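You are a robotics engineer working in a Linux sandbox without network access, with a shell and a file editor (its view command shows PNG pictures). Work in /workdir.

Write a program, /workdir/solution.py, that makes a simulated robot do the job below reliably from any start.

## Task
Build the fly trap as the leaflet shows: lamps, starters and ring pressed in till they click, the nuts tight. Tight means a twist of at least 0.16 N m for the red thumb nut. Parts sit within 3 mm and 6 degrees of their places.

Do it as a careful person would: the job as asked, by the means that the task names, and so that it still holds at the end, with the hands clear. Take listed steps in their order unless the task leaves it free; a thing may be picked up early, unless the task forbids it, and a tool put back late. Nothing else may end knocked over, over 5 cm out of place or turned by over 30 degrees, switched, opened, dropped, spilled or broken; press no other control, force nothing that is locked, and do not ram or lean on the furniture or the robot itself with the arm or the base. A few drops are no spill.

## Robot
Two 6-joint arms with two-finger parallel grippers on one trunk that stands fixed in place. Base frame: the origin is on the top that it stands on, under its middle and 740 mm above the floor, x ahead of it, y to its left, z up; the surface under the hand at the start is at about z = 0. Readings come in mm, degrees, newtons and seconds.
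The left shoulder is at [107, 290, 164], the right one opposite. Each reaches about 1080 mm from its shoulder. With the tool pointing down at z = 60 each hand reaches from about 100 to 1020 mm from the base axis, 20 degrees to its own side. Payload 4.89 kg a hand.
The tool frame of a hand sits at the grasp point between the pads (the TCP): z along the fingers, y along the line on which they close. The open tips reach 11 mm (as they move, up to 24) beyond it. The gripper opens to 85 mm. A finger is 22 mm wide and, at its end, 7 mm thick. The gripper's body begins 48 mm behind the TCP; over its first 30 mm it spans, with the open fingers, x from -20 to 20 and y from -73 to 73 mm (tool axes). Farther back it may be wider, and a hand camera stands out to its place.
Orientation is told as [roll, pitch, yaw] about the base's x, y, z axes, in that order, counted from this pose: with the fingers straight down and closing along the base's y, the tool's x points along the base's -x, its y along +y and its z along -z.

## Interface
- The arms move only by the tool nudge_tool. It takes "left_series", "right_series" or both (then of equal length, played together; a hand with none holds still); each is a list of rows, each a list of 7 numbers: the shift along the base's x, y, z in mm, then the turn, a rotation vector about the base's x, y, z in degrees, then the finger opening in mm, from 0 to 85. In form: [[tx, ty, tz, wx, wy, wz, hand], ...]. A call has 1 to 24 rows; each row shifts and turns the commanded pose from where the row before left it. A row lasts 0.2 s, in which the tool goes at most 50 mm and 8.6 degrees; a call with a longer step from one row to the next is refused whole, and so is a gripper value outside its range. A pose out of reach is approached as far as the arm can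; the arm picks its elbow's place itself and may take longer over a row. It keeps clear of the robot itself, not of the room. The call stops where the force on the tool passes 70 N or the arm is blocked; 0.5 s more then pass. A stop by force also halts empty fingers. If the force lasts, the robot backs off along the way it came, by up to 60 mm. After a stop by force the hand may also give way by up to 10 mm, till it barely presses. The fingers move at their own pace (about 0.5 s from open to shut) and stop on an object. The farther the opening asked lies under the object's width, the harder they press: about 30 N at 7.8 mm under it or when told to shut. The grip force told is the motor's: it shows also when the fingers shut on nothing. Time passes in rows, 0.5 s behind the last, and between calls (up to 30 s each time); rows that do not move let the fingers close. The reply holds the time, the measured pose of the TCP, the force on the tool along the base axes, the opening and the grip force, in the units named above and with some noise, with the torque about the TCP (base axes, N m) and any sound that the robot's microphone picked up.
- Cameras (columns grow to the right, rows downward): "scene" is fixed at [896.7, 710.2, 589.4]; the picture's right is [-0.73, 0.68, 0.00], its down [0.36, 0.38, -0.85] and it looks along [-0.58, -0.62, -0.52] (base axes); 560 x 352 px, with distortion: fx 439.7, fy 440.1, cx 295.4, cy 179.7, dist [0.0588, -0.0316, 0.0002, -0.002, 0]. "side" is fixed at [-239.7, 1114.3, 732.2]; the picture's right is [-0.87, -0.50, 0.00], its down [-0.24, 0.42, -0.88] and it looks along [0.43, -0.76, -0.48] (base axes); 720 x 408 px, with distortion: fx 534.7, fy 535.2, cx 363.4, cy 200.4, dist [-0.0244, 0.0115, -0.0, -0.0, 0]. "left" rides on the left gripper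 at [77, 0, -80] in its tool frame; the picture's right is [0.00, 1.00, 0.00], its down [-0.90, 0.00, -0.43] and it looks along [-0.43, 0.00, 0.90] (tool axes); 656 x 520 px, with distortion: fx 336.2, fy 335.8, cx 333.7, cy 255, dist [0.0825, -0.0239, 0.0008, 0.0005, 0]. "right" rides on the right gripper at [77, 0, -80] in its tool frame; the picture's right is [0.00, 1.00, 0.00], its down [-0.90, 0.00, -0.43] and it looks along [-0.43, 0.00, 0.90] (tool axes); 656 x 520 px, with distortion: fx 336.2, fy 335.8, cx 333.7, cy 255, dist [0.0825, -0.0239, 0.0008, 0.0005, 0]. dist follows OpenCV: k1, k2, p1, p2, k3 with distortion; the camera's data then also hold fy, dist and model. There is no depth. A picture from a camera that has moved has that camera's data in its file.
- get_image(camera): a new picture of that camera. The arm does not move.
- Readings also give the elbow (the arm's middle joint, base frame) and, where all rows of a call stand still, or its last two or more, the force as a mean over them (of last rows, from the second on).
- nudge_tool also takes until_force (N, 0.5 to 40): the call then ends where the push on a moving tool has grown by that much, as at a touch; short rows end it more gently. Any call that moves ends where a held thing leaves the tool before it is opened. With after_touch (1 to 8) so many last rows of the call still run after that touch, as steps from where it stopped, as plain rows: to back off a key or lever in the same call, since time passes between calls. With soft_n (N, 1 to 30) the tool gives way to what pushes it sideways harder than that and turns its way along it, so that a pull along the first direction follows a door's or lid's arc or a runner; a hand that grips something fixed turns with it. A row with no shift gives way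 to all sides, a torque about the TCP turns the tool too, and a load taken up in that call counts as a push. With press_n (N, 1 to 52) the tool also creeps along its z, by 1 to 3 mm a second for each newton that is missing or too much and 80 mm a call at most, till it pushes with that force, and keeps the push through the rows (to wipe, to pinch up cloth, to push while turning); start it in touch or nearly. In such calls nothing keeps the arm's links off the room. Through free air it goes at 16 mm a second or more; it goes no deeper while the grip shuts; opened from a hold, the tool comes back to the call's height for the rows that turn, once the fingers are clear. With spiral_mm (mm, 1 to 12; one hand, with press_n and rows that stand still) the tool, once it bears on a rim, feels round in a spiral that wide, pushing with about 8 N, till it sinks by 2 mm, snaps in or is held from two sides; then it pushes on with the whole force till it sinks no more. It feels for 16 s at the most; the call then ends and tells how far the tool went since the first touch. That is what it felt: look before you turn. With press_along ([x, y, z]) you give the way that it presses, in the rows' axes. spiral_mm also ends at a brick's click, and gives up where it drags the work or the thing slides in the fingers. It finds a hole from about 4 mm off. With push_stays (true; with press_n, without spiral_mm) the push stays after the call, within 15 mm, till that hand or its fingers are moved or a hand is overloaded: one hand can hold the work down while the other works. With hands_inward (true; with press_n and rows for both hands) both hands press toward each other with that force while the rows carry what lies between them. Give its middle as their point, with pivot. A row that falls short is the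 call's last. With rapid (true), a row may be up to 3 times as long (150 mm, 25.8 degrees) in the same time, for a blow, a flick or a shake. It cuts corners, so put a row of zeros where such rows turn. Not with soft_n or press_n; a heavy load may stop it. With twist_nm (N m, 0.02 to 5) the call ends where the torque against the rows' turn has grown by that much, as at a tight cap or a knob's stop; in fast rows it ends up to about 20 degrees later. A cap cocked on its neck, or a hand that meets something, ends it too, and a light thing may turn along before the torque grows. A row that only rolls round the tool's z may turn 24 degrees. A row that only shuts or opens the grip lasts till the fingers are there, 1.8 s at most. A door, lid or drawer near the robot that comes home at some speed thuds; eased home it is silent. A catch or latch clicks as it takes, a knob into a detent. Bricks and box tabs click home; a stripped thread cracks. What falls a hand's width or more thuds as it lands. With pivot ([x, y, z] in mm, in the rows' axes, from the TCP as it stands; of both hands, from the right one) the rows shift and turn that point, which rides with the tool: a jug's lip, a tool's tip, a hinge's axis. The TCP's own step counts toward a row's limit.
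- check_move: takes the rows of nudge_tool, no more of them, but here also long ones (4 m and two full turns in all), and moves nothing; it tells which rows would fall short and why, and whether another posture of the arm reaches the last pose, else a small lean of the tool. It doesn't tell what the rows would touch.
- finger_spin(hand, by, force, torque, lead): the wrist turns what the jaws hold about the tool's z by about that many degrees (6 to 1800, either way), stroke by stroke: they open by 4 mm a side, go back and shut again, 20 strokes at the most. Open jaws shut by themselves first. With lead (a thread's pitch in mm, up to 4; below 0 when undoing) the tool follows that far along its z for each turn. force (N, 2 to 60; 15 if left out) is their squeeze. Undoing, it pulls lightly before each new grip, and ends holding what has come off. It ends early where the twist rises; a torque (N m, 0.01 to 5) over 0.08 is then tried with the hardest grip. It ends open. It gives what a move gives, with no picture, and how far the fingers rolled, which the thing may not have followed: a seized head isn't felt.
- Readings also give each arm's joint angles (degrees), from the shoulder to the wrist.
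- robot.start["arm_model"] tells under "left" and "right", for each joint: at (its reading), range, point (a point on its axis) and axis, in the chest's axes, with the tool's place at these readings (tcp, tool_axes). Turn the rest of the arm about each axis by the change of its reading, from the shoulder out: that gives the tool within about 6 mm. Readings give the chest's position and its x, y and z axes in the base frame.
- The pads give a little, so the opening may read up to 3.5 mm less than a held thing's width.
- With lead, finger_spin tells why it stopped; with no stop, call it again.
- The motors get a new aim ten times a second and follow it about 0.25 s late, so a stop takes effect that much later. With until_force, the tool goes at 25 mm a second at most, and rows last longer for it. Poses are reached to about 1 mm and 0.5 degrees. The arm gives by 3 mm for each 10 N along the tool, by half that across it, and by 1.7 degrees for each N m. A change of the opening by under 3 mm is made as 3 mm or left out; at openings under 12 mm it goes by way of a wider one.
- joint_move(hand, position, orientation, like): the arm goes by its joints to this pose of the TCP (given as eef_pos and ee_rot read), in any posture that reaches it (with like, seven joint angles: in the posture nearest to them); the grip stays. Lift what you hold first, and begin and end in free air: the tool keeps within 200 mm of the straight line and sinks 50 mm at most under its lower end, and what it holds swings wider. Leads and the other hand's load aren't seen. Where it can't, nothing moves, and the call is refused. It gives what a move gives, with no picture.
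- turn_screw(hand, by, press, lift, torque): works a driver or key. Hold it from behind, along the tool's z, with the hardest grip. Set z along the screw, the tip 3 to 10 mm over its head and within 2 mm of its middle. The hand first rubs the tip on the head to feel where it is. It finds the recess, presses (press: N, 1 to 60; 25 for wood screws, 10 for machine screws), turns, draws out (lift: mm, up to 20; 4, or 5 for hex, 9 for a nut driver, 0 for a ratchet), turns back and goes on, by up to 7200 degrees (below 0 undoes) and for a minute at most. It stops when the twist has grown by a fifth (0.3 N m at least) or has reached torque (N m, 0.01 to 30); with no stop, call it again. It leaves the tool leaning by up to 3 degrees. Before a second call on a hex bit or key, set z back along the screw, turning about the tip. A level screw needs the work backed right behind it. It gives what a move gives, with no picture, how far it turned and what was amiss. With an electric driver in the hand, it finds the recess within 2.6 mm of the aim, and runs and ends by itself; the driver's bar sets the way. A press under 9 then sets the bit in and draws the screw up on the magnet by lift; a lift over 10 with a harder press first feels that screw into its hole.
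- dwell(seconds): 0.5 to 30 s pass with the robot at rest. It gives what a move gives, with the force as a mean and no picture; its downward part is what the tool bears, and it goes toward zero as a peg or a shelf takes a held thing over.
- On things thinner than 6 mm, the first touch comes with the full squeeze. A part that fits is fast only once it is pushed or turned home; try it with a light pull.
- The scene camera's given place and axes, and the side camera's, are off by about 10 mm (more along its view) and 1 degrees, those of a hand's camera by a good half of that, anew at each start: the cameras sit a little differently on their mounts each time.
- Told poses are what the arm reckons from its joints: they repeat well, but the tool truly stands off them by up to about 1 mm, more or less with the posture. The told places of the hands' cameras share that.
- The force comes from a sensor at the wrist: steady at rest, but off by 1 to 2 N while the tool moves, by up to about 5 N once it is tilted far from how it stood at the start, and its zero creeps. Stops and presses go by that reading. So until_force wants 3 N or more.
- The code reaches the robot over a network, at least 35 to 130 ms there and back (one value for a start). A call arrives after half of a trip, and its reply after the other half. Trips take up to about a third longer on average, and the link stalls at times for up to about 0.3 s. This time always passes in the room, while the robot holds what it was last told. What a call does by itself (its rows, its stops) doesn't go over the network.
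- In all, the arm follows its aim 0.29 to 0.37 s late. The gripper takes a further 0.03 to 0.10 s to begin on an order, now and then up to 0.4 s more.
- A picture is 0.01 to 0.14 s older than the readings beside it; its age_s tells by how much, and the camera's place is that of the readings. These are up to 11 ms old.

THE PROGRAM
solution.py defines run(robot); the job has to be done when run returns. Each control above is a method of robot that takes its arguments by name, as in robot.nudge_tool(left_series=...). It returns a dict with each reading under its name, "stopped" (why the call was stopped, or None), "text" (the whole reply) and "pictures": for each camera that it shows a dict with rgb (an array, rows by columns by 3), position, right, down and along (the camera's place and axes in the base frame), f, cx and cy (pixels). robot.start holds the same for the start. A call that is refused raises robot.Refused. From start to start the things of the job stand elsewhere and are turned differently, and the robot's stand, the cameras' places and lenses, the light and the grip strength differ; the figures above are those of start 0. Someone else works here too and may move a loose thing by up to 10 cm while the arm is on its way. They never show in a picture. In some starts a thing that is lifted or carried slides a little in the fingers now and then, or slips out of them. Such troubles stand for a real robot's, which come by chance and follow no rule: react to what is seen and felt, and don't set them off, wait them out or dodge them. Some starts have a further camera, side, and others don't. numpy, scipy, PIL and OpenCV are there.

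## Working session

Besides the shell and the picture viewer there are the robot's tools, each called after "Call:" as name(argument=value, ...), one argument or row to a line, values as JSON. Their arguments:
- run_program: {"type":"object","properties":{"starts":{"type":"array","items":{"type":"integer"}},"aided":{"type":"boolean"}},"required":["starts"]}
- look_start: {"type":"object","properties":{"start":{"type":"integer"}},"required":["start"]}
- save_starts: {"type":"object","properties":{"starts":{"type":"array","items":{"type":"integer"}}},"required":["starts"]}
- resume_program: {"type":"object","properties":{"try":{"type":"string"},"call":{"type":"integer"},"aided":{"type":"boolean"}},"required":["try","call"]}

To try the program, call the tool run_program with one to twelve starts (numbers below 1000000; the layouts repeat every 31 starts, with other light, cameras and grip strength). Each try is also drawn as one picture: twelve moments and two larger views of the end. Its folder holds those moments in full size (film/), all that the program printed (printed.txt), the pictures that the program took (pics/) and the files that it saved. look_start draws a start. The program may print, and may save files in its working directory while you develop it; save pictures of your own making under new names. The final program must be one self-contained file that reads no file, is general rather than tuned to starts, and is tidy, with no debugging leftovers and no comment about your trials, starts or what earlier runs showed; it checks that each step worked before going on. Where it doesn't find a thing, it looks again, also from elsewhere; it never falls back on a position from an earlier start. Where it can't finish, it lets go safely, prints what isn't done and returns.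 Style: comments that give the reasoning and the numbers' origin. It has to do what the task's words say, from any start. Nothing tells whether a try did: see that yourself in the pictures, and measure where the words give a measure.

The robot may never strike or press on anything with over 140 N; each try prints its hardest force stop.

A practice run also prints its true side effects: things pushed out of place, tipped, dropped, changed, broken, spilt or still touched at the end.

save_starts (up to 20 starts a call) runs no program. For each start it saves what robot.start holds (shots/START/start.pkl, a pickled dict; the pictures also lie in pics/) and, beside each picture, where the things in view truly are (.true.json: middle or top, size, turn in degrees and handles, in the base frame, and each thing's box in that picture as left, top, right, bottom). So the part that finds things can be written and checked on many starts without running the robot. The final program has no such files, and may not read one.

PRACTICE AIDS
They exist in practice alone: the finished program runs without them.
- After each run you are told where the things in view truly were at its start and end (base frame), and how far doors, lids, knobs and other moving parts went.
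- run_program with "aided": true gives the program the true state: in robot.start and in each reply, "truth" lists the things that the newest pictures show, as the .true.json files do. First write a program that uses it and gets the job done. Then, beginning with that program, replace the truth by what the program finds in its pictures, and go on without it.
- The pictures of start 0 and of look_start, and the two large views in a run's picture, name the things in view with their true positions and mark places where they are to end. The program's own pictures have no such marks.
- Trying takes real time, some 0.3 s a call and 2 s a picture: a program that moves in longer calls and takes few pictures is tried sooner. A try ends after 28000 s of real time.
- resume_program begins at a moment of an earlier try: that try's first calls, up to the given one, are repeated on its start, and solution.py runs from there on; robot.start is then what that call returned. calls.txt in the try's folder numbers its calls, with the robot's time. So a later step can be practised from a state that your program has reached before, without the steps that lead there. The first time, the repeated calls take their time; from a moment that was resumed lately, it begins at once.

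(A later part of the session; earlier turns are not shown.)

```bash
cd /workdir && cat src/k_watching.py src/l_seating.py
```

```text
# ----------------------------------------------------------------------------
# Lining a held part up with its place. A hand's own camera judges depth poorly, so the idle arm looks on from
# the side. Each camera sees the part and the trap in one picture, which cancels the arms' own errors.
# ----------------------------------------------------------------------------
def post_watcher(shop, arm, points, tools):
    """Brings the idle arm to where it sees these points from the side, clear of the working arm at all these
    tool poses; tells whether it got there. The best view is along the fingers' closing line, across the way
    in which a part can slide, but a nut would be hidden behind a finger from there."""
    watcher, target = arm.other, np.mean(points, axis=0)
    along, best_aside = heading(arm.tool[:3, 1]), 65 if arm.held.kind == "nut" else 0
    postures = [Posture.reaching(arm.sign, tool) for tool in tools]
    spaces = [Space(shop.boxes(), posture, arm.body(arm.hold.opening)) for posture in postures if posture]
    blinds = shop.blinds([arm.held]).grown(-0.5) + empty_hand(arm.opening).at(arm.tool) + arm.posture.boxes()
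    options = []
    for azimuth, tilt, distance in itertools.product(range(0, 360, 15), (65, 55, 45, 35), (230, 280, 340, 420)):
        eye = eye_on(target, azimuth, tilt, distance)
        hidden = blinds.hide(eye[:3, 3], points).any(0).mean()
        aside = abs(wrap(azimuth - along, 180))
        cost = 8 * hidden + ((aside - best_aside) / 35) ** 2 + (65 - tilt) / 20 + distance / 70
        options += [(cost + dip / 60, len(options), eye @ turn(x=dip)) for dip in (0, 18)]
    tries = 0
    for _, _, eye in sorted(options, key=lambda option: option[:2]):
        posture = Posture.reaching(watcher.sign, watcher.tool_for_eye(eye))
        if all(space.gap(posture, empty_hand(85), 18) > TRAVEL_GAP for space in spaces):
            watcher.asked = 85.0
            if shop.go(watcher, posture):
                return True
            tries += 1
            if tries > 4:
                break
    return False


def fit_trap(shop, shot, reach=4.0):
    """The trap's pose as this shot has it. Posts and roof, once built in, help to tie the base down."""
    marks = [shop.base] + [thing for thing in shop.load_of(shop.base) if thing.kind in ("post", "roof")]
    pivot, seen = shop.base.middle(), inv(shot.eye)
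    jobs = [(shot, mark.shape, lambda v, pose=mark.pose: seen @ moved_about(pivot, v) @ pose,
             (shot.robot.grown(1.5) + shop.blinds([mark]).grown(-0.3)).at(seen)) for mark in marks]
    sweep = {0: (reach, reach / 8), 1: (reach, reach / 8), 5: (reach / 4, reach / 16)}
    fit = Fit(jobs, (reach, reach, 1.0, 0.2, 0.2, reach / 4), sweep)
    fit.moved = moved_about(pivot, fit.values)
    return fit


def place_trap(shop, shot):
    """The trap stands loose and shifts a little under the work, so each look corrects its pose."""
    fit = fit_trap(shop, shot)
    if fit.share > 0.5 and fit.count > 40:
        shop.moved(shop.base, fit.moved)
    return fit


def sight(shop, arm, watched):
    """Shots from the working hand and the watcher, brought into one frame by what both show of the trap."""
    shots = [arm.look()] + ([arm.other.look()] if watched else [])
    fits = [place_trap(shop, shots[0])]
    for shot in shots[1:]:
        fits.append(fit_trap(shop, shot))
        if fits[-1].share > 0.5:
            shot.eye = inv(fits[-1].moved) @ shot.eye
    if max((fit.share for fit in fits if fit.count > 100), default=1.0) < 0.35:
        raise Gone(shop.base, "is not where it was")
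    return shots


def line_up(shop, arm, place, watched):
    """Measures the part in the hand and moves it to `place` on the base, until a look finds little to correct."""
    for _ in range(4):
        measure_grip(shop, arm, sight(shop, arm, watched))
        goal = shop.base.pose @ place @ inv(arm.grip)
        off = effort(arm.tool, goal)
        arm.glide(goal, 8)
        if off < 7:
            return
# ----------------------------------------------------------------------------
# Putting a part in its place
# ----------------------------------------------------------------------------
POST_FOOT = DECK - 4
ROOF_LEVEL = POST_FOOT + 112
PITCH = 1.0     # mm, of the M6 rods
PROUD = 4.5     # mm: the touch tells that a part is home; a look from afar, which errs by 2 mm, backs that up
TIGHT = 0.25    # N m: the 0.16 asked for, plus twice what the wrist's reading may be off


class Seat:
    """A part's place in the base's frame. It comes in against `away`, first meets the trap `entry` mm out,
    and slides freely until it `bears` that far out: on its seat, on a catch or on the thread."""

    def __init__(self, kind, pose, entry, away=Z, clicks=False):
        self.kind, self.pose, self.entry, self.away, self.clicks = kind, pose, entry, away, clicks
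        self.bears = 7.0 if kind == "nut" else 1.4 if clicks else 0.1

    def out(self, distance):
        """The shift from the place to this far out. The tray rides in the middle of its 3 mm of headroom."""
        return frame(self.away * distance + Z * (1.5 if self.kind == "tray" else 0))


# In the leaflet's order.
SEATS = ([Seat("tray", shift(-29.5, 0, 6), 80.5, away=-X)]
         + [Seat("lamp", shift(SOCKET_X, y, DECK - 10), 10, clicks=True) for y in (LAMP_Y, -LAMP_Y)]
         + [Seat("starter", shift(SOCKET_X, y, DECK - 8), 8, clicks=True) for y in (STARTER_Y, -STARTER_Y)]
         + [Seat("card", shift(SLOT_X, 0, DECK - 12), 12)]
         + [Seat("post", shift(x, y, POST_FOOT), ROD_TOP - POST_FOOT) for x, y in RODS]
         + [Seat("wide grille", shift(x, 0, DECK), ROOF_LEVEL - DECK) for x in (53, -53)]
         + [Seat("narrow grille", shift(0, y, DECK) @ turn(z=90), ROOF_LEVEL - DECK) for y in (93, -93)]
         + [Seat("roof", shift(z=ROOF_LEVEL), ROD_TOP - ROOF_LEVEL)]
         + [Seat("nut", shift(x, y, ROOF_LEVEL + 4), ROD_TOP - ROOF_LEVEL - 4) for x, y in RODS]
         + [Seat("ring", shift(z=ROOF_LEVEL + 23 - 13.8), 13.8, clicks=True)])


def ways_in(shop, arm, thing, seat, grip, opening):
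    """The seat's pose in each of its alike turns that this grip can bring the part to, best first."""
    space, blinds = shop.space(arm, [thing], other_gives_way=True), shop.blinds([thing])
    ways = []
    for place in (seat.pose @ alike for alike in turned_alike(seat.kind)):
        poses = [shop.base.pose @ seat.out(out) @ place for out in np.linspace(0, seat.entry + 25, 6)]
        tools = [pose @ inv(grip) for pose in poses]
        gap = space.least_gap(arm.sign, tools, empty_hand(opening), 4)
        if gap > 1:
            hidden = blinds.hide((tools[-2] @ MOUNT)[:3, 3], thing.shape.boxes.at(poses[-2]).corners()).any(0).mean()
            roll = abs(Posture.reaching(arm.sign, tools[0]).joints[5])
            ways.append((3 * hidden + roll / 100 - gap / 2, len(ways), place))
    return [place for _, _, place in sorted(ways)]


def hover(shop, arm, seat):
    """Carries the part to outside its place; returns that place and whether the other arm watches."""
    thing = arm.held
    places = ways_in(shop, arm, thing, seat, arm.grip, arm.hold.opening)
    if not places:
        raise NoWay(f"the {thing.kind} can't be put in as it is held")
    place = places[0]

    def tool_at(out, lift=0.0):
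        return shop.base.pose @ shift(z=lift) @ seat.out(out) @ place @ inv(arm.grip)

    # The first stop is far enough out for a part that has slid in the fingers on the way.
    far = (seat.entry + 10, 20) if thing.kind == "tray" else (seat.entry + 22, 0)
    shop.travel(arm, tool_at(*far), then=[tool_at(0)])
    near = shop.base.pose @ seat.out(seat.entry + 4) @ place
    tools = [arm.tool, tool_at(seat.entry), tool_at(0)]
    return place, post_watcher(shop, arm, thing.shape.boxes.at(near).corners(), tools)


def still_out(shop, arm, seat):
    """How far the held part has yet to go."""
    return (apply(inv(shop.base.pose), arm.held.pose[:3, 3]) - seat.pose[:3, 3]) @ seat.away


def advance(shop, arm, seat, to, force, pace):
    """Goes straight on from where the tool is until the part is `to` mm out; tells whether it met something."""
    way = shop.base.pose[:3, :3] @ seat.away * (to - still_out(shop, arm, seat))
    return still_out(shop, arm, seat) > to + 0.3 and arm.feel(frame(way) @ arm.aim, force, pace)


def tap_offsets(seat, count):
    """Sideways offsets that wind outward from nothing like a sunflower's seeds, to 2 mm at the 25th.
    A panel is tried across its slot with each end on its own; the roof is also turned a little."""
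    a, b = 0.4 * math.sqrt(count) * np.array([math.cos(2.4 * count), math.sin(2.4 * count)])
    third = 0.25 * math.sqrt(count) * math.sin(1.7 * count)
    reach = norm(SHAPES[seat.kind].boxes.halves[0, :2])
    if seat.kind == "tray":
        return shift(0, a, third / 2)
    if seat.kind == "card" or seat.kind.endswith("grille"):
        return shift(a, third) @ turn(z=math.degrees(0.7 * b / reach))
    return shift(a, b) @ turn(z=math.degrees(third / max(reach, 40)))


def slide_home(shop, arm, seat, place):
    """Slides the part in until it bears. Where it catches before that, it is lifted and tapped down a little to
    one side. Taps of under 4 N neither push the light trap about much nor turn a panel in the fingers."""
    middle, aside, deepest, misses = seat.pose, seat.pose, math.inf, 0
    while misses < 14:
        inside, free = still_out(shop, arm, seat) < seat.entry - 1.2, arm.force
        force = 3.5 + (min(misses, 3) + 6 * seat.clicks) * inside
        # A stop comes 0.3 s late, so the tool creeps wherever it may meet something.
        stages = [(seat.entry - 6, force, 0.7), (seat.bears + 7, force + 2, 4), (seat.bears - 5, force + 2, 1)]
        for to, limit, pace in stages if seat.entry > 16 else [(seat.bears - 5, force, 0.7)]:
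            if advance(shop, arm, seat, to, limit, pace):
                break
        caught = still_out(shop, arm, seat)
        if caught < seat.bears + 1.4:
            return
        if caught < deepest - 2:
            middle, deepest, misses = aside, caught, 0
        # A chamfer pushes the part toward the hole; under 1.5 N that is lost in the sensor's noise.
        push = shop.base.pose[:3, :3].T @ (arm.force - free)
        push -= seat.away * (push @ seat.away)
        if norm(push) > 1.5:
            middle = aside = frame(0.5 * unit(push)) @ aside
        else:
            aside = middle @ tap_offsets(seat, misses)
        misses += 1
        arm.glide(shop.base.pose @ seat.out(caught + 1.5) @ aside @ inv(seat.pose) @ place @ inv(arm.grip), 4)
    raise Trouble(f"the {seat.kind} does not go in")


def press_home(shop, arm, seat):
    """Tells whether the catch snapped, which takes 14 to 20 N. The arm gives by 1 mm for each 3 N, so it aims
    well past the place."""
    for force in (24, 32, 40):
        if "snap" not in arm.sounds:
            advance(shop, arm, seat, -4 - force / 2.5, force, 1)
    return "snap" in arm.sounds


def let_go(arm, back=50.0):
    arm.held = None
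    arm.open_to(arm.hold.opening)
    arm.glide(backed(arm.tool, back), 10)


def take_again(shop, arm, thing):
    """Grips a part that stands in its seat, squarely from above."""
    hold = min(holds_from_above(thing.kind), key=lambda hold: 200 * hold.cost + effort(arm.tool, thing.pose @ hold.pose))
    arm.asked = hold.opening
    shop.travel(arm, backed(thing.pose @ hold.pose, 45))
    grasp(arm, thing, hold)


def tighten(shop, arm):
    """Spins a nut that sits on its rod down the six turns to the roof. Tells whether it is tight: the wrist has met
    the twist, and another try from a fresh grip has gained nothing."""
    nut = arm.held
    if angle_between(arm.tool[:3, 2], -Z) > 3:    # the wrist only spins about its own axis
        let_go(arm)
        nut.pose = frame(nut.pose[:3, 3]) @ turn(z=heading(arm.tool[:3, 1]))
        take_again(shop, arm, nut)
    arm.held = None
    for _ in range(6):
        reply = arm.call("finger_spin", hand=arm.name, by=1800, lead=PITCH, force=15, torque=TIGHT)
        arm.aim, why = arm.tool, reply["stopped"] or ""
        if why and ("twist" not in why or reply["fingers rolled"] < 20):
            return "twist" in why
    return False


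def look_at_seat(shop, arm, thing, seat, place, watched):
    """How far out of its place the part stands, now that the hand has left it. In doubt, other sides are tried."""
    def further_looks():
        for azimuth in (30, -120, 150, -60):
            shot = close_look(shop, thing.boxes().corners(), [azimuth, azimuth + 30], (35, 20), (280, 350), [thing])
            if shot:
                place_trap(shop, shot)
                yield [shot]

    for shots in itertools.chain([sight(shop, arm, watched)], further_looks()):
        meant, best, best_share = shop.base.pose @ place, None, 0.45
        for out in (0, 4, 8):
            thing.pose = shop.base.pose @ frame(seat.away * out) @ place
            fit = fit_resting(thing, shots, shop.blinds([thing]).grown(-0.3), sigma=(2, 2, 2, 1.5, 1.5, 3))
            off = step_between(meant, thing.pose)
            out = off[:3] @ meant[:3, :3] @ place[:3, :3].T @ seat.away
            if fit.share > best_share and fit.count >= 12 and norm(off[:3]) < abs(out) + 2 and norm(off[3:]) < 4.5:
                best, best_share = out, fit.share + 0.1
        thing.pose = shop.base.pose @ frame(seat.away * (best or 0.0)) @ place
        if best is not None:
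            return best
    raise Gone(thing, "does not sit in its place")


def put_in(shop, arm, seat):
    """Brings the held part home, lets go and checks it. One that still stands proud is gripped again."""
    thing = arm.held
    place, watched = hover(shop, arm, seat)
    arm.sounds = ""
    for attempt in range(3):
        try:
            if attempt:
                take_again(shop, arm, thing)
            else:
                line_up(shop, arm, seat.out(seat.entry + (10 if thing.kind == "tray" else 4)) @ place, watched)
            slide_home(shop, arm, seat, place)
            fast = tighten(shop, arm) if seat.kind == "nut" else not seat.clicks or press_home(shop, arm, seat)
        except Gone as gone:
            if gone.thing is not thing:
                raise
            fast = False    # it slipped, and may well have dropped into its place
        let_go(arm)
        if look_at_seat(shop, arm, thing, seat, place, watched and not attempt) < PROUD and fast:
            thing.pose, thing.support = shop.base.pose @ place, shop.base
            return
    raise Lost(f"the {seat.kind} does not go home")
```

```bash
cd /workdir && cat src/m_clearing.py src/n_job.py
```

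```text
# ----------------------------------------------------------------------------
# Making room, and finding what has strayed
# ----------------------------------------------------------------------------
# What the tray and the fingers on its handle sweep in front of the base.
LANE = Boxes.spanning((-166, -70, -50, 50, 0, 30), (-205, -166, -32, 32, 0, 30))
# Around the arms' feet and the mast's, where few holds are in reach.
FEET = Boxes.spanning((-100, 190, 290, 550, 0, 50), (-100, 190, -550, -290, 0, 50), (-100, 110, -110, 110, 0, 50))


def loose(shop, kind=None):
    """The things that aren't built in, or those of one kind."""
    return [thing for thing in shop.things if shop.base not in (thing, thing.support) and kind in (None, thing.kind)]


def spots_near(shop, thing, pose, room, reserved, yaws=(0,), cell=20):
    """Poses on the table around this one, nearest first, where the thing has so much room on all sides."""
    taken = sum((other.boxes() for other in shop.standing([thing])), MAST + reserved)
    columns = np.vstack([arm.posture.balls(0, 1) for arm in shop.arms])
    middle = apply(pose @ inv(thing.pose), thing.middle())
    steps = cell * np.arange(-15, 16)
    for dx, dy in sorted(itertools.product(steps, steps), key=lambda step: math.hypot(*step)):
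        if 60 < middle[0] + dx < TABLE_FAR - 60 and 80 < middle[1] + dy - shop.wall < TABLE_WIDTH - 80:
            for yaw in yaws:
                spot = moved_about(middle, (dx, dy, 0, 0, 0, yaw)) @ pose
                boxes = thing.shape.boxes.at(spot)
                if boxes.gap(taken, room + 1) >= room and boxes.gap_to_balls(columns) >= room:
                    yield spot


def set_down(shop, arm, spots):
    """Sets the held thing down on the first of these spots that the hand can get to."""
    thing = arm.held
    space = shop.space(arm, other_gives_way=True, top=-5.0)
    for spot in spots:
        tool = spot @ inv(arm.grip)
        way = [shift(z=30) @ tool, tool, backed(tool, STAND_OFF)]
        if all(space.gap(Posture.reaching(arm.sign, pose), empty_hand(arm.hold.opening), 4) > 2 for pose in way):
            try:
                shop.travel(arm, way[0], then=way[1:])
            except NoWay:
                continue
            arm.glide(shift(z=12) @ tool)
            arm.feel(shift(z=-3) @ tool, 4, 1)
            let_go(arm)
            thing.pose, thing.rested, thing.support = spot, spot, None
            return
    raise NoWay(f"there is no spot to set the {thing.kind} down")


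def drag(shop, thing, reserved):
    """Slides a thing that leaves the fingers no room: the shut fingertips press on it and draw it into the open."""
    others = sum((other.boxes() for other in shop.standing([thing])), MAST)
    columns = np.vstack([arm.posture.balls(0, 1) for arm in shop.arms])
    wall = Boxes.spanning((-900, 1500, -1200, shop.wall, 0, 1500))
    top = np.r_[thing.middle()[:2], thing.boxes().corners()[:, 2].max()]

    def room(move):
        boxes = thing.boxes().at(move)
        return min(boxes.gap(others + wall, 60), boxes.gap_to_balls(columns))

    moves = [turn(z=angle)[:3, 0] * length for angle in range(0, 360, 15) for length in (35, 60, 90)]
    moves = [move for move in moves if TABLE_NEAR + 90 < top[0] + move[0] < TABLE_FAR - 60
             and top[1] + move[1] < shop.wall + TABLE_WIDTH - 80
             and min(room(frame(part * move)) for part in (0.25, 0.5, 0.75)) > min(room(STANDING), 3) - 0.5]
    moves.sort(key=lambda move: norm(move) / 6 - min(room(frame(move)), 2 * thing.boxes().at(frame(move)).gap(reserved)))
    start, helpful = thing.pose, []
    for move in moves[:24]:
        thing.pose = frame(move) @ start
        helpful += [move] * any(plan_pick(shop, thing, holds_for_carrying(thing)[::2], lambda arm, hold: True))
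    thing.pose = start
    spaces = {arm: shop.space(arm, [thing], other_gives_way=True, top=-5.0) for arm in shop.arms}
    for move, lean, side, yaw, arm in itertools.product((helpful or moves)[:4], (0, 15, 30, 45), range(0, 360, 45),
                                                        range(0, 360, 45),
                                                        sorted(shop.arms, key=lambda arm: -arm.sign * top[1])):
        if side and not lean:
            continue
        tool = frame(top) @ turn(*(lean * turn(z=side)[:3, 0])) @ turn(z=yaw) @ DOWN @ shift(z=-tip_reach(0))
        way = [shift(z=STAND_OFF) @ tool, tool, frame(move / 2) @ tool, frame(move) @ tool, frame(move + 40 * Z) @ tool]
        if all(spaces[arm].gap(Posture.reaching(arm.sign, pose), empty_hand(0), 4) > 3 for pose in way[::-1]):
            arm.asked = 0.0
            try:
                shop.travel(arm, way[0], then=way[1:])
            except NoWay:
                continue
            arm.glide(shift(z=15) @ tool)
            arm.feel(shift(z=-8) @ tool, 4, 1.5)
            arm.follow([[arm.aim, frame(move) @ arm.aim]], 4, press_n=5, press_along=[0, 0, -1])
            arm.glide(shift(z=40) @ arm.tool, 8)
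            shop.moved(thing, frame(move))
            return
    raise NoWay(f"the {thing.kind} can't be got out from where it lies")


def move_aside(shop, thing, reserved, will_do=lambda: True):
    """Brings a thing to a free spot outside what is reserved, such that `will_do` holds with it lying there."""
    def does(spot):
        thing.pose = spot
        return will_do()

    start, yaws = thing.pose, (0,) if thing.kind == "block" else (0, 60, -60, 120, -120, 180)
    roomy = list(itertools.islice(spots_near(shop, thing, start, 35, reserved + FEET, yaws, 45), 1, 600, 5))
    spots = list(itertools.islice(filter(does, roomy), 8)) or roomy
    thing.pose = start
    try:
        arm = pick(shop, thing, holds_for_carrying, lambda arm, hold: any(
            Posture.reaching(arm.sign, spot @ hold.pose) for spot in spots))
    except NoWay:
        drag(shop, thing, reserved)
        find_again(shop, thing)
        return
    set_down(shop, arm, itertools.chain(spots, spots_near(shop, thing, start, 20, reserved)))


def relocate(shop, thing, shots, area):
    """Finds a thing anew in these shots, and moves its load along; tells whether it turned up somewhere else."""
    known = [other for other in shop.things if thing not in (other, other.support)]
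    for found in find(thing.kind, 1, shots, known, area) if thing.kind in LOOKS else ():
        alike = [found.pose] + [found.pose @ turn(z=180)] * thing.kind.endswith("board")
        pose = min(alike, key=lambda pose: effort(pose, thing.pose))
        if effort(pose, thing.pose) > 4:
            shop.moved(thing, pose @ inv(thing.pose))
            thing.support = None
            return True
    return False


def find_again(shop, thing):
    """Looks for a thing that has moved: first around where it was last known, then all over the table.
    It may have dropped back to where it was picked up, or have gone along with its rack."""
    x, y = thing.middle()[:2]
    nearby = (close_look(shop, [(x, y, 60)], [azimuth, azimuth + 45, azimuth - 45], (10, 25), (380, 460),
                         [thing, thing.support, *shop.load_of(thing.support or thing)]) for azimuth in (0, 90, -90))
    shots, thing.pose = [], thing.rested
    for shot in filter(None, itertools.chain(nearby, (view(shop, arm, eye) for arm, eye in lookouts(shop)))):
        shots.append(shot)
        area = (x - 200, x + 200, y - 200, y + 200) if len(shots) < 3 else shop.table()
        if look_again(shop, thing, shot, 0.7) or any(relocate(shop, sought, shots, area)
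                                                     for sought in (thing, thing.support) if sought):
            return
    raise Lost(f"the {thing.kind} is nowhere to be seen")
# ----------------------------------------------------------------------------
# The job
# ----------------------------------------------------------------------------
TRIES = 8


def label_up(shop, starter):
    """A starter's outline is the same either way up; its top end is the one with the white print."""
    for end, outward in ((36, 1), (0, -1)):
        facing = heading(-outward * starter.pose[:3, 2])
        spots = np.vstack([circle(radius, end, count=round(10 * radius)) for radius in np.arange(0.5, 8, 0.5)])
        shot = close_look(shop, apply(starter.pose, spots[::40]), [facing, facing + 25, facing - 25], (50, 40, 30),
                          (190, 240, 300), [starter])
        if shot:
            if not look_again(shop, starter, shot):
                raise Gone(starter, "is not where it was")
            colours = shot.colours(shot.project(apply(starter.pose, spots))[None])[0]
            # Red over green is about 0.4 on the bare green, and 0.75 on the print.
            paleness = colours[:, 0] / np.maximum(colours[:, 1], 0.02)
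            if (np.percentile(paleness, 97) - np.median(paleness) > 0.12) != (end > 0):
                starter.pose = starter.pose @ shift(z=36) @ turn(y=180)
            return
    raise NoWay("neither end of the starter can be seen")


def how_to_take(shop, thing, seat):
    """The holds and the test that picking needs: a standing part goes straight in, a lying one changes hands."""
    if is_upright(thing):
        return (lambda part: holds_from_above(part.kind),
                lambda arm, hold: ways_in(shop, arm, thing, seat, inv(hold.pose), hold.opening))

    def can_be_passed(arm, hold):
        plan = plan_handover(shop, arm, thing, inv(hold.pose), hold.width)
        return plan and ways_in(shop, arm.other, thing, seat, inv(plan[1].pose), plan[1].opening)

    return holds_for_passing, can_be_passed


def take(shop, seat):
    """Picks up a part for this seat and returns the arm. If none can be taken as it lies, one is moved first."""
    parts = sorted(loose(shop, seat.kind), key=lambda part: len(part.tried) // 2)
    for thing in parts:
        try:
            if thing.kind == "starter":
                label_up(shop, thing)
            return pick(shop, thing, *how_to_take(shop, thing, seat))
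        except NoWay:
            continue

    def can_be_taken():
        holds_for, suits = how_to_take(shop, parts[0], seat)
        return any(plan_pick(shop, parts[0], [hold for hold in holds_for(parts[0]) if hold.cost < 1.5], suits))

    move_aside(shop, parts[0], LANE.at(shop.base.pose), can_be_taken)
    raise Trouble(f"the {seat.kind} had to be moved first")


def clear_lane(shop):
    """Moves what lies in the tray's way."""
    lane = LANE.at(shop.base.pose)
    for thing in loose(shop):
        if thing.kind != "tray" and thing.kind in LOOKS and thing.boxes().gap(lane) < 1:
            move_aside(shop, thing, lane)


def holder(shop):
    return next((arm for arm in shop.arms if arm.held), None)


def can_go_in(shop, arm, seat):
    """Whether to go on with the part as it is held. One from a rack wouldn't stand on the table anyway."""
    return arm.held.kind == seat.kind and arm.hold.for_fitting and bool(
        arm.held.support or ways_in(shop, arm, arm.held, seat, arm.grip, arm.hold.opening))


def build_in(shop, seat):
    """Takes the step up from whatever state an earlier try left."""
    arm = holder(shop)
    if arm and not can_go_in(shop, arm, seat):
        set_down(shop, arm, spots_near(shop, arm.held, arm.held.rested, 20, LANE.at(shop.base.pose)))
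        arm = None
    if not arm:
        if seat.kind == "tray":
            clear_lane(shop)
        arm = take(shop, seat)
    if not arm.hold.for_fitting:
        arm = hand_over(shop, arm)
    put_in(shop, arm, seat)


def put_back(shop, block, home):
    """The wooden block is no part of the trap, so it ends where it stood, or as near as the tray's handle lets it."""
    arm = holder(shop)
    if not arm and norm(block.pose[:2, 3] - home[:2, 3]) < 30:
        return
    alike = [home @ turn(z=angle) for angle in range(0, 360, 90)]
    home = min(alike, key=lambda pose: norm(rotation_between(pose, block.pose)))
    spots = list(itertools.islice(spots_near(shop, block, home, 4, Boxes(), cell=5), 60))
    arm = arm or pick(shop, block, holds_for_carrying, lambda arm, hold: any(
        shop.space(arm, [block], True, -5.0).gap(Posture.reaching(arm.sign, spot @ hold.pose),
                                                 empty_hand(hold.opening), 4) > 2 for spot in spots[:20]))
    set_down(shop, arm, spots)


def draw_back(shop, arm, seat):
    """After a trouble: out of the seat and off whatever the hand is close to, gently, so that it can travel again."""
    if arm.held and arm.held.kind == seat.kind:
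        out = still_out(shop, arm, seat)
        line = apply(shop.base.pose, seat.pose[:3, 3] + out * seat.away)
        if out < seat.entry + 12 and norm(arm.held.pose[:3, 3] - line) < 15:
            arm.feel(frame(shop.base.pose[:3, :3] @ seat.away * (seat.entry + 15 - out)) @ arm.aim, 6, 4)
    for _ in range(3):
        space = shop.space(arm)
        if space.gap(arm.posture, arm.body()) > 3:
            return
        ways = [backed(arm.tool, 25), shift(z=25) @ arm.tool]
        arm.feel(max(ways, key=lambda way: space.gap(Posture.reaching(arm.sign, way), arm.body())), 10, 4)


def insist(shop, seat, step, *arguments):
    """Runs a step until it works. After a trouble the hands draw back, and what has strayed is looked for."""
    strayed = None
    for attempt in range(TRIES):
        try:
            for arm in shop.arms * bool(attempt):
                draw_back(shop, arm, seat)
            if strayed:
                find_again(shop, strayed)
                strayed = None
            return step(shop, *arguments)
        except Trouble as trouble:
            print(f"{seat.kind}: {trouble}")
            strayed = trouble.thing if isinstance(trouble, Gone) else strayed
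    raise Lost(f"the {seat.kind} did not go in within {TRIES} tries")


def clear_hands(shop):
    """Sets down what a hand still holds and lifts both arms out of the way."""
    for arm in shop.arms:
        try:
            if arm.held:
                lowest = arm.held.boxes().corners()[:, 2].min()
                set_down(shop, arm, spots_near(shop, arm.held, shift(z=-lowest) @ arm.held.pose, 20, Boxes()))
            shop.park(arm)
        except Trouble as trouble:
            print(f"the {arm.name} hand could not be cleared: {trouble}")


def run(robot):
    shop, done = Workshop(robot), 0
    try:
        try:
            survey(shop)
        except Trouble as trouble:    # something may have been moved meanwhile
            print(f"survey: {trouble}")
            survey(shop)
        homes = [(block, block.pose) for block in loose(shop, "block")]
        for seat in SEATS:
            insist(shop, seat, build_in, seat)
            done += 1
            for block, home in homes * (seat.kind == "tray"):
                insist(shop, seat, put_back, block, home)
        print("The fly trap is built.")
    except (Trouble, Lost) as trouble:
        print(f"Stopped: {trouble}. Not done: {', '.join(seat.kind for seat in SEATS[done:])}.")
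    clear_hands(shop)
```

```bash
cd /workdir && wc -l dev/*.py && cat dev/hook.py dev/main.py dev/args.py dev/build.py dev/ed.py
```

```text
    1 dev/args.py
   40 dev/ba0.py
    9 dev/build.py
   13 dev/c.py
   53 dev/dry.py
    4 dev/dryall.py
  102 dev/dv.py
    8 dev/ed.py
   23 dev/foot.py
   20 dev/geo.py
  122 dev/hook.py
   34 dev/lib0.py
   44 dev/m1.py
   18 dev/m2.py
   16 dev/m3.py
   27 dev/m4.py
   51 dev/m5.py
   24 dev/m6.py
   11 dev/m7.py
   15 dev/m8.py
   44 dev/main.py
    9 dev/mont.py
   15 dev/ortho.py
   26 dev/rand.py
    9 dev/t_find.py
   12 dev/t_find0.py
   13 dev/t_find2.py
   13 dev/top.py
   13 dev/tr.py
   16 dev/why.py
   19 dev/x1.py
   20 dev/x2.py
   38 dev/x3.py
   50 dev/x4.py
   12 dev/x5.py
   13 dev/x6.py
   24 dev/x_body.py
   24 dev/x_foot.py
    9 dev/x_survey.py
 1014 total
# ---- development hook (not part of the final program) ----
import pickle as _pk, time as _tm, traceback as _tb, os as _os
np.set_printoptions(precision=2,suppress=True,linewidth=170)
class Rec:
    """Wraps the robot: counts calls and records replies."""
    def __init__(s,robot,n=0):
        s._r=robot; s.start=robot.start; s.Refused=robot.Refused; s.n=n; s.t=robot.start['time']; s.f=open('calls.pkl','wb'); s.last={k:v for k,v in robot.start.items() if k not in ('pictures','truth')}
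        _pk.dump(('start',{}, {k:v for k,v in robot.start.items() if k!='pictures'}),s.f)
    def __getattr__(s,name):
        if name.startswith('__'): raise AttributeError(name)
        fn=getattr(s._r,name)
        def call(**kw):
            s.n+=1
            r=fn(**kw); s.t=r.get('time',s.t); q=dict(r)
            if r.get('pictures'):
                q['pictures']={c:{k:v for k,v in p.items() if k!='rgb'} for c,p in r['pictures'].items()}
                for c,p in r['pictures'].items(): cv2.imwrite(f'c{s.n:04d}_{c}.png',p['rgb'][...,::-1])
            if 'left_eef_pos' in q: s.last={k:v for k,v in q.items() if k not in ('pictures','truth')}
            _pk.dump((name,kw,q),s.f); s.f.flush()
            return r
        return call
    def __getstate__(s): return {}
REC=None
def log(*a):
    print(f'[{REC.n} {REC.t:.0f}s]',*a,flush=True)
_LOG=None
def log(*a):
    global _LOG
    _LOG=_LOG or open('log.txt','w')
    print(f'[{REC.n} {REC.t:.0f}s c{_tm.process_time():.0f}]',*a,file=_LOG,flush=True)
_look=Arm.look
SHOTS=[]
def _look2(self):
    s=_look(self); s.n=REC.n
    SHOTS.append((REC.n,self.name,s.tool,s.opening,s.robot.middles,s.robot.halves,s.robot.axes))
    _pk.dump(SHOTS,open('shots.pkl','wb')); return s
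Arm.look=_look2
_fit=Fit.__init__
def _fit2(self,jobs,sigma,sweep=None,start=None):
    _fit(self,jobs,sigma,sweep,start)
    if VERBOSE: log('   fit',[getattr(j[0],'n',None) for j in jobs],np.array(self.shares),self.count,self.values)
VERBOSE=True
Fit.__init__=_fit2
def save_state(shop,name):
    for a in shop.arms: a.robot=None
    st=dict(n=REC.n,reply=REC.last,wall=shop.wall,things=[dict(kind=t.kind,pose=t.pose,rested=t.rested,support=shop.things.index(t.support) if t.support in shop.things else None) for t in shop.things],
            arms=[dict(fix=a.camera_fix,asked=a.asked,grip=a.grip,held=shop.things.index(a.held) if a.held else None,hold=getattr(a,'hold',None).__dict__ if a.held else None) for a in shop.arms])
    for a in shop.arms: a.robot=REC
    _pk.dump(st,open(f'state_{name}.pkl','wb')); log('STATE',name,REC.n)
def load_state(robot,path):
    global REC
    st=_pk.load(open('/workdir/runs/'+path,'rb')); REC=Rec(robot,st['n']); shop=Workshop(REC); shop.wall=st['wall']; shop.unseen=Boxes()
    for d in st['things']:
        t=Thing(d['kind'],d['pose']); t.__dict__.update(d); shop.things.append(t)
    shop.base=[t for t in shop.things if t.kind=='base'][0]
    for t in shop.things: t.support=shop.base if getattr(t,'on_base',None) is not None else None if t.support is None else shop.things[t.support]
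    for a,d in zip(shop.arms,st['arms']):
        a.camera_fix,a.asked,a.grip=d['fix'],d['asked'],d['grip']
        if d['held'] is not None: a.held=shop.things[d['held']]; a.hold=Hold.__new__(Hold); a.hold.__dict__.update(d['hold'])
    return shop
def _overlay(fit):
    ims={}
    for t in fit.trace(2.0):
        s=t.shot; at,w=t.edges(1.3); k=id(s)
        if k not in ims: ims[k]=cv2.resize(np.clip(s.rgb**0.7*130,0,255).astype(np.uint8)[...,::-1],None,fx=1.5,fy=1.5,interpolation=cv2.INTER_CUBIC)
        for p,o,ww in zip(t.start,at,w):
            q=((p+0.5)*1.5-0.5)*8; cv2.circle(ims[k],(int(q[0]),int(q[1])),7,(0,255,0) if abs(o)<1 and ww>0.25 else (0,0,255),-1,cv2.LINE_AA,3)
    return np.hstack(list(ims.values()))
import sys as _sys
def _fit2(self,jobs,sigma,sweep=None,start=None):
    _fit(self,jobs,sigma,sweep,start)
    f=_sys._getframe(1); who=f.f_code.co_name; up=f.f_back.f_code.co_name
    if up=='find' or who=='calibrate' or not VERBOSE: return
    log('   ',who,'<',up,sorted({getattr(j[0],'n',0) for j in jobs}),np.array(self.shares),self.count,self.values[:6],'+-',self.doubt[:6])
    if self.count: cv2.imwrite(f'f{REC.n:04d}_{who}_{getattr(jobs[0][0],"n",0)}.jpg',_overlay(self))
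Fit.__init__=_fit2
_call=Arm.call
_SKIP=('time','left_','right_','chest','left joints','right joints','head pan','stops so far')
def _call2(self,control,**kw):
    r=_call(self,control,**kw)
    extra=[l for l in r['text'].split('\n') if l and not l.startswith(_SKIP)]
    extra=[l.replace("the force on the tool changed by as much as was asked; the commanded pose now lies on the row's line, as far along as the tool got",'touch') for l in extra]
    extra=[l[:70] for l in extra]
    if extra and not (len(extra)==1 and extra[0].endswith('touch')): log('  >',self.name,control,extra)
    return r
Arm.call=_call2
def rel(shop,arm):
    p=inv(shop.base.pose)@arm.tool@arm.grip
    return np.r_[p[:3,3],Rotation.from_matrix(p[:3,:3]).as_rotvec(degrees=True)]
def guarded(fn):
    def run(robot):
        try: fn(robot)
        except Exception: log(_tb.format_exc()[-700:])
    return run
def of(shop,kind): return [t for t in shop.things if t.kind==kind and t.support is not shop.base]
def F(shop,arm): return shop.base.pose[:3,:3].T@arm.force
def say(shop,arm,tag=''): log(tag,rel(shop,arm),'F',F(shop,arm),'T',arm.torque,'op',arm.opening)
def probe(shop,arm,way,force=3,pace=0.5,back=True,tag='probe'):
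    start=arm.aim; d=shop.base.pose[:3,:3]@np.array(way,float)
    hit=arm.feel(frame(d)@arm.aim,force,pace); arm.nudge(np.zeros((3,6))); say(shop,arm,f'{tag} {way} hit={hit}')
    if back: arm.glide(start,4)
    return hit
def truth(cam,*names):
    r=REC.get_image(camera=cam.name if hasattr(cam,'name') else cam)
    for t in r.get('truth',[]):
        if any(n in t['name'] for n in names): log('   TRUE',[v for k,v in t.items() if 'box' not in k])
def traced(name,after=None):
    fn=globals()[name]
    def wrapper(*a,**k):
        r=fn(*a,**k)
        if after: after(r,*a)
        return r
    globals()[name]=wrapper
traced('advance',lambda r,shop,arm,seat,to,force,pace: r is not False and r is not np.False_ and log(f'   stop on way to {to:.0f}: out {still_out(shop,arm,seat):.1f}',rel(shop,arm),'F',F(shop,arm)))
traced('hover',lambda r,shop,arm,seat: log('  hover',arm.name,'watched',r[1],rel(shop,arm)))
traced('pick',lambda arm,shop,thing,*a: log('  picked',arm.name,arm.opening,'cost',round(arm.hold.cost,1),'F',arm.force))
def sides(shop,arm,d=3):
    for w in ((d,0,0),(-d,0,0),(0,d,0),(0,-d,0)): probe(shop,arm,w,3,0.4)
def curve(shop,arm,n,step=1.0,limit=40):
    for k in range(n):
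        arm.sounds=''; arm.nudge([np.r_[0,0,-step,0,0,0]]+[np.zeros(6)]*2); say(shop,arm,'curve')
        if arm.force[2]>limit: break
# dev main: the real run(), logged; SPIN=False leaves the nuts loose on the rods; FROM resumes a state
_run=run
def print(*a,**k):
    if k.get('file'): return __import__('builtins').print(*a,**k)
    log('PRINT',*a); __import__('builtins').print(*a)
_insist=insist
def insist(shop,seat,step,*a):
    global SHOP; SHOP=shop
    k=SEATS.index(seat); log('SEAT',k,seat.kind,step.__name__,'real',round(_tm.time()-T0))
    if k>=LAST: raise Lost('dev stop')
    if step.__name__=='build_in': save_state(shop,f'before{k}')
    def logged(*b):
        try: return step(*b)
        except Trouble:
            log(' / '.join(f'{f.name}:{f.lineno}' for f in _tb.extract_tb(_sys.exc_info()[2])[1:])); save_state(shop,f'trouble{REC.n}'); raise
    return _insist(shop,seat,logged,*a)
_survey=survey
def survey(shop):
    _survey(shop); log('wall',shop.wall,'base',shop.base.pose[:3,3],heading(shop.base.pose[:3,0]))
    for t in shop.things[1:]:
        if t.kind in KIT or 'board' in t.kind: log('  ',t.kind,t.middle().round())
traced('look_at_seat',lambda r,*a: log(f'  seat out {r:.1f}'))
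traced('find_again',lambda r,shop,t: log('  found',t.kind,t.middle(),t.pose[2,:3]))
traced('set_down',lambda r,shop,arm,*a: log('  set down',arm.name,arm.tool[:3,3]))
traced('drag',lambda r,shop,t,*a: log('  dragged',t.kind,t.middle()))
traced('hand_over',lambda r,shop,*a: log('  handed to',r.name,r.opening))
if not SPIN:
    def tighten(shop,arm): return True
    _las=look_at_seat
    def look_at_seat(shop,arm,thing,seat,*a): return _las(shop,arm,thing,seat,*a)-7*(seat.kind=='nut')
T0=_tm.time()
def run(robot):
    global REC,SEATS
    try:
        if FROM:
            shop=load_state(robot,FROM)
            try:
                for seat in SEATS[FIRST:]: insist(shop,seat,build_in,seat)
            except (Trouble,Lost) as t: print('Stopped',t)
            clear_hands(shop)
        else:
            REC=Rec(robot); _run(REC)
    except Exception: log(_tb.format_exc()[-1500:]); print('CRASH')
    log('END real',round(_tm.time()-T0))
FROM,FIRST,LAST,SPIN=None,0,99,False
#!/usr/bin/env python3
"""build.py [dev_main.py]  -> solution.py ; with an argument, the dev hook and that main are appended."""
import glob,sys
parts=[open(f).read().rstrip('\n') for f in sorted(glob.glob('/workdir/src/*.py'))]
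if len(sys.argv)>1:
    parts+=[open('/workdir/dev/hook.py').read()]+[open(f).read() for f in sys.argv[1:]]
open('/workdir/solution.py','w').write('\n\n\n'.join(parts)+'\n')
compile(open('/workdir/solution.py').read(),'solution.py','exec')
print('built',sum(p.count('\n') for p in parts),'lines')
def edit(p,*pairs):
    s=open(p).read()
    for a,b in pairs:
        assert s.count(a)==1,(p,a,s.count(a))
        s=s.replace(a,b)
    open(p,'w').write(s)
def between(p,a,b=None):
    s=open(p).read(); i=s.index(a); return s[i:s.index(b,i)] if b else s[i:]
```

```bash
cd /workdir && cat dev/dv.py dev/dry.py dev/dryall.py dev/rand.py; ls runs | tail -40; df -h /workdir | tail -1
```

```text
# loads the solution's modules into one namespace + debug helpers
import glob,pickle,json,os,sys
import numpy as np
np.set_printoptions(precision=2,suppress=True,linewidth=170)
for _f in sorted(glob.glob('/workdir/src/*.py')): exec(compile(open(_f).read(),_f,'exec'))
def _told(p):
    return frame(p['position'],Rotation.from_matrix(np.stack([p['right'],p['down'],p['along']],1)).as_matrix())
def _tool(r,h): return frame(r[h+'_eef_pos'],Rotation.from_euler('xyz',r[h+'_ee_rot'],degrees=True).as_matrix()@np.diag([-1.,1,-1]))
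def loadshot(f,fix=np.zeros(6)):
    r=pickle.load(open(f,'rb')); h,p=list(r['pictures'].items())[0]
    M=shift(77,0,-80)@turn(y=-25.5)@turn(z=90); tool=frame(r[h+'_eef_pos'],_told(p)[:3,:3]@M[:3,:3].T)
    s=Shot(p,tool@M@displaced(fix),tool,r[h+'_opening']); s.told=tool@M; s.side=h; return s
def orth(s,pose,ur,vr,k=6,grid=10,gain=110):
    U,V=np.meshgrid(np.arange(ur[0],ur[1],1/k),np.arange(vr[0],vr[1],1/k))
    im=np.clip(s.colours(s.project(apply(pose,np.stack([U,V,0*U],-1))))*gain,0,255).astype(np.uint8)[...,::-1].copy(); ov=im.copy()
    for a in np.arange(np.ceil(ur[0]/grid)*grid,ur[1],grid):
        x=int(round((a-ur[0])*k)); cv2.line(ov,(x,0),(x,im.shape[0]),(0,255,255),1)
        for m in (im,ov): cv2.putText(m,'%g'%a,(x+1,10),0,0.35,(0,255,0))
    for a in np.arange(np.ceil(vr[0]/grid)*grid,vr[1],grid):
        y=int(round((a-vr[0])*k)); cv2.line(ov,(0,y),(im.shape[1],y),(0,255,255),1)
        for m in (im,ov): cv2.putText(m,'%g'%a,(1,y-1),0,0.35,(0,255,0))
    return cv2.addWeighted(im,0.7,ov,0.3,0)
def overlay(fit,k=0,zoom=3,crop=True,pad=25):
    t=fit.trace(2.0)[k]; at,w=t.edges(1.3); s=t.shot
    im=np.clip(s.rgb*110,0,255).astype(np.uint8)[...,::-1]
    a=np.zeros(2,int); b=np.array([s.width,s.height])
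    if crop and len(t.start): a=np.maximum(t.start.min(0)-pad,0).astype(int); b=np.minimum(t.start.max(0)+pad,b).astype(int)
    im=cv2.resize(im[a[1]:b[1],a[0]:b[0]],None,fx=zoom,fy=zoom,interpolation=cv2.INTER_CUBIC)
    for p,o,ww in zip(t.start,at,w):
        q=((p-a+0.5)*zoom-0.5)*8
        cv2.circle(im,(int(q[0]),int(q[1])),8,(0,255,0) if abs(o)<1 and ww>0.25 else (0,0,255),-1,cv2.LINE_AA,3)
    return im
def sheet(ims,out,W=1600):
    x=y=h=0; P=[]
    for im in ims:
        if x+im.shape[1]>W and x: x=0;y+=h;h=0
        P.append((x,y)); x+=im.shape[1]+2; h=max(h,im.shape[0]+2)
    M=np.zeros((y+h,max(p[0]+i.shape[1] for p,i in zip(P,ims)),3),np.uint8)
    for (x,y),im in zip(P,ims): M[y:y+im.shape[0],x:x+im.shape[1]]=im
    cv2.imwrite(out,M)
def calls(run):
    f=open(f'{run}/calls.pkl','rb'); out=[]
    while True:
        try: out.append(pickle.load(f))
        except EOFError: return out
def picture(run,n,C=None):
    C=C or calls(run); h,p=list(C[n][2]['pictures'].items())[0]; p=dict(p)
    p['rgb']=cv2.imread(f'{run}/c{n:04d}_{h}.png')[...,::-1].copy(); return h,p
def survey_shots(run):
    C=calls(run); out=[]
    for n,h,tool,op,m,hv,ax in pickle.load(open(f'{run}/shots.pkl','rb')):
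        s=Shot(picture(run,n,C)[1],tool@MOUNT,tool,op); s.robot=Boxes(m,hv,ax); s.side=h; s.n=n; out.append(s)
    return out
def calibrated(run):
    S=survey_shots(run); fx=pickle.load(open(f'{run}/fix.pkl','rb'))
    for s in S: s.eye=s.tool@MOUNT@displaced(fx[s.side])
    return S,fx
class Fake:
    """Kinematics-only robot for planning offline."""
    class Refused(Exception): pass
    def __init__(s,reply):
        s.start=dict(reply); s.start['text']=''; s.rows=0
    def check_move(s,**kw): return {'text':'every row is in reach'}
    def nudge_tool(s,**kw):
        r=s.start
        for h,sg in (('left',1),('right',-1)):
            if h+'_series' in kw:
                t=_tool(r,h)
                for row in kw[h+'_series']: t=stepped(t,np.array(row[:6])); s.rows+=1
                p=Posture.reaching(sg,t)
                r[h+'_eef_pos']=t[:3,3]; r[h+'_ee_rot']=Rotation.from_matrix((t@DOWN)[:3,:3]).as_euler('xyz',degrees=True)
                if p: r[h+'_joint angles']=np.insert(p.joints,2,0)
                r[h+'_opening']=max(row[6],getattr(s,h+'_width',0))
        r['stopped']=None
        return r
def offline(run,name,n=None):
    st=pickle.load(open(f'/workdir/runs/{run}/state_{name}.pkl','rb'))
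    if 'reply' in st and n is None: reply=st['reply']
    else:
        C=calls(f'/workdir/runs/{run}'); reply=[c[2] for c in C[:n or st['n']] if 'left_eef_pos' in c[2]][-1]
    shop=Workshop(Fake(reply)); shop.wall=st['wall']; shop.unseen=Boxes()
    for d in st['things']:
        t=Thing(d['kind'],d['pose']); t.__dict__.update(d); shop.things.append(t)
    shop.base=[t for t in shop.things if t.kind=='base'][0]
    for t in shop.things: t.support=shop.base if getattr(t,'on_base',None) is not None else None if t.support is None else shop.things[t.support]
    for a,d in zip(shop.arms,st['arms']):
        a.camera_fix,a.asked,a.grip=d['fix'],d['asked'],d['grip']
        if d['held'] is not None: a.held=shop.things[d['held']]; a.hold=Hold.__new__(Hold); a.hold.__dict__.update(d['hold'])
    return shop
def run_shots(run,state=None):
    """Calibrated shots of a run by call number (works for resumed runs too)."""
    run='/workdir/runs/'+run; C=calls(run)
    st=pickle.load(open(sorted(glob.glob(run+'/state_*.pkl'))[0],'rb')); fix=dict(zip(('left','right'),[a['fix'] for a in st['arms']]))
    L=pickle.load(open(f'{run}/shots.pkl','rb'))
    off=min(int(os.path.basename(f)[1:5]) for f in glob.glob(run+'/c[0-9]*.png'))-[k for k,c in enumerate(C) if c[2].get('pictures') and k][0]
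    class Lazy(dict):
        def __missing__(s,m):
            n,h,tool,op,mm,hv,ax=[l for l in L if l[0]==m][0]
            p=dict(C[n-off][2]['pictures'][h]); p['rgb']=cv2.imread(f'{run}/c{n:04d}_{h}.png')[...,::-1].copy()
            t=Shot(p,tool@MOUNT@displaced(fix[h]),tool,op); t.robot=Boxes(mm,hv,ax); t.n=n; t.side=h; s[m]=t; return t
    S=Lazy(); S.numbers=[l[0] for l in L]; S.reply=lambda n: C[n-off][2]
    return S
"""Planner-only dry run: python dev/dry.py RUN STATE [first seat] ; vision is stubbed, the robot is kinematic."""
exec(open('/workdir/dev/dv.py').read())
import time,traceback,types
_print=print; V=False; NOTES=[]
def print(*a): NOTES.append(' '.join(map(str,a))); V and _print(*a)
class Fit:
    def __init__(s,jobs,sigma,sweep=None,start=None): s.values=np.zeros(len(sigma)); s.share=0.95; s.count=100
def _look(self):
    s=types.SimpleNamespace(eye=self.tool@MOUNT,tool=self.tool,opening=self.opening)
    s.robot=(self.posture.boxes()[:5]+self.other.posture.boxes()+(finger_boxes(self.opening)+hand_boxes(self.opening)[:-1]).at(self.tool)+empty_hand(self.other.opening).at(self.other.tool))
    s.project=lambda p:p[:,:2]; s.colours=lambda p:np.ones((1,p.shape[1],3))*np.where(np.arange(p.shape[1])%10==0,2,1)[None,:,None]**np.array([LABEL(),0,0])
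    return s
Arm.look=_look
RNG=np.random.default_rng(0)
def LABEL(): return int(RNG.integers(2))
_grasp=grasp
def grasp(arm,thing,hold):
    setattr(arm.robot,arm.name+'_width',hold.width); _grasp(arm,thing,hold)
_drag=drag
def drag(shop,thing,r):
    shop.left.robot.left_width=shop.left.robot.right_width=0; _drag(shop,thing,r); print('dragged',thing.kind,thing.middle())
def advance(shop,arm,seat,to,force,pace):
    out=still_out(shop,arm,seat); stop=0 if force>20 else seat.bears
    if force>20: arm.sounds+='snap'
    if out>max(to,stop)+0.01: arm.follow([[arm.aim,frame(shop.base.pose[:3,:3]@seat.away*(max(to,stop)-out))@arm.aim]],8)
    return to<stop
def find_again(shop,thing): pass
Fake.finger_spin=lambda s,**k: dict(s.start,**{'stopped':'twist','fingers rolled':0})
_set=set_down
def set_down(shop,arm,spots):
    t=arm.held; _set(shop,arm,spots); print('moved',t.kind,'from',t.rested[:2,3].round(),'to',t.pose[:2,3].round())
_nudge=Arm.nudge; WORST=[]
def _n2(self,steps,**o):
    r=_nudge(self,steps,**o)
    if Posture.reaching(self.sign,self.tool) is None: print('UNREACHABLE',self.name,self.tool[:3,3],[f.name for f in traceback.extract_stack()[-6:-1]])
    return r
Arm.nudge=_n2
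def dry(shop,first=0,last=99):
    NOTES.clear(); t0=time.time(); k=first
    for a in shop.arms: setattr(a.robot,a.name+'_width',a.hold.width if a.held else 0)
    try:
        homes=[(b,b.pose) for b in loose(shop,'block')]
        for k,seat in list(enumerate(SEATS))[first:last]:
            t=time.time(); insist(shop,seat,build_in,seat)
            for b,h in homes*(k==0): insist(shop,seat,put_back,b,h)
            if time.time()-t>15: print(f'slow {k} {seat.kind} {time.time()-t:.0f}s')
            V and _print(k,seat.kind,round(time.time()-t,1))
        clear_hands(shop); ok=True
    except (Trouble,Lost) as t: print('STOP',k,t); ok=False
    return ok,round(time.time()-t0),shop.left.robot.rows//5,list(NOTES)
if __name__=='__main__':
    V=True
    _print(dry(offline(sys.argv[1],sys.argv[2]),*map(int,sys.argv[3:])))
exec(open('/workdir/dev/dry.py').read().split("if __name__")[0])
for a in sys.argv[1:]:
    try: _print(a,dry(offline(a,'before0')),flush=True)
    except Exception: _print(a,traceback.format_exc()[-600:],flush=True)
"""random-layout planner test: python dev/rand.py seed0 seed1"""
exec(open('/workdir/dev/dry.py').read().split("if __name__")[0])
STATES=[r.split('/')[-2] for r in sorted(glob.glob('/workdir/runs/024*/state_before0.pkl'))]
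def layout(seed):
    g=np.random.default_rng(seed); shop=offline(STATES[seed%len(STATES)],'before0')
    small=[t for k in ('tray','lamp','starter','nut','ring') for t in loose(shop,k)]
    for t in small: shop.things.remove(t)
    cols=np.vstack([a.posture.balls(0,1) for a in shop.arms]); by=shop.base.pose[1,3]
    for t in small:
        side=-1 if t.kind in('tray','nut') else 1
        while True:
            x=g.normal(230,130) if g.random()<0.75 else g.uniform(20,680); y=by+side*g.normal(280,170)
            m=t.middle(); pose=shift(x,y)@turn(z=g.uniform(0,360))@shift(-m[0],-m[1])@t.pose; b=t.shape.boxes.at(pose)
            if 10<x<690 and shop.wall+60<y<shop.wall+1240 and b.gap(sum((o.boxes() for o in shop.things),MAST),9)>4 and b.gap_to_balls(cols)>4: break
        t.pose=t.rested=pose; shop.things.append(t)
    return shop
_lu=label_up
def label_up(shop,t):
    global LABEL
    want=not hasattr(t,'seen'); n=[0]; t.seen=1; keep=t.pose
    _lu(shop,t); t.pose=keep if not want else t.pose
if __name__=='__main__':
    for seed in range(int(sys.argv[1]),int(sys.argv[2])):
        try:
            r=dry(layout(seed)); _print(seed,r[:3],[n for n in r[3] if not n.startswith('moved') and 'moved first' not in n],sum('moved first' in n for n in r[3]),flush=True)
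        except Exception: _print(seed,traceback.format_exc()[-600:],flush=True)
010_start0
011_start0
012_start0
013_start0
014_start0
015_start0
016_start0
017_start0
018_start0
019_start0
020_start0
021_start0
022_start0
023_start0
024_start1
024_start10
024_start11
024_start13
024_start2
024_start3
024_start4
024_start5
024_start6
024_start7
024_start8
024_start9
025_start0
026_start1
026_start10
026_start11
026_start13
026_start2
026_start3
026_start4
026_start5
026_start6
026_start7
026_start8
026_start9
027_start0
/dev/vda        252G  5.3G   76G   7% /
```

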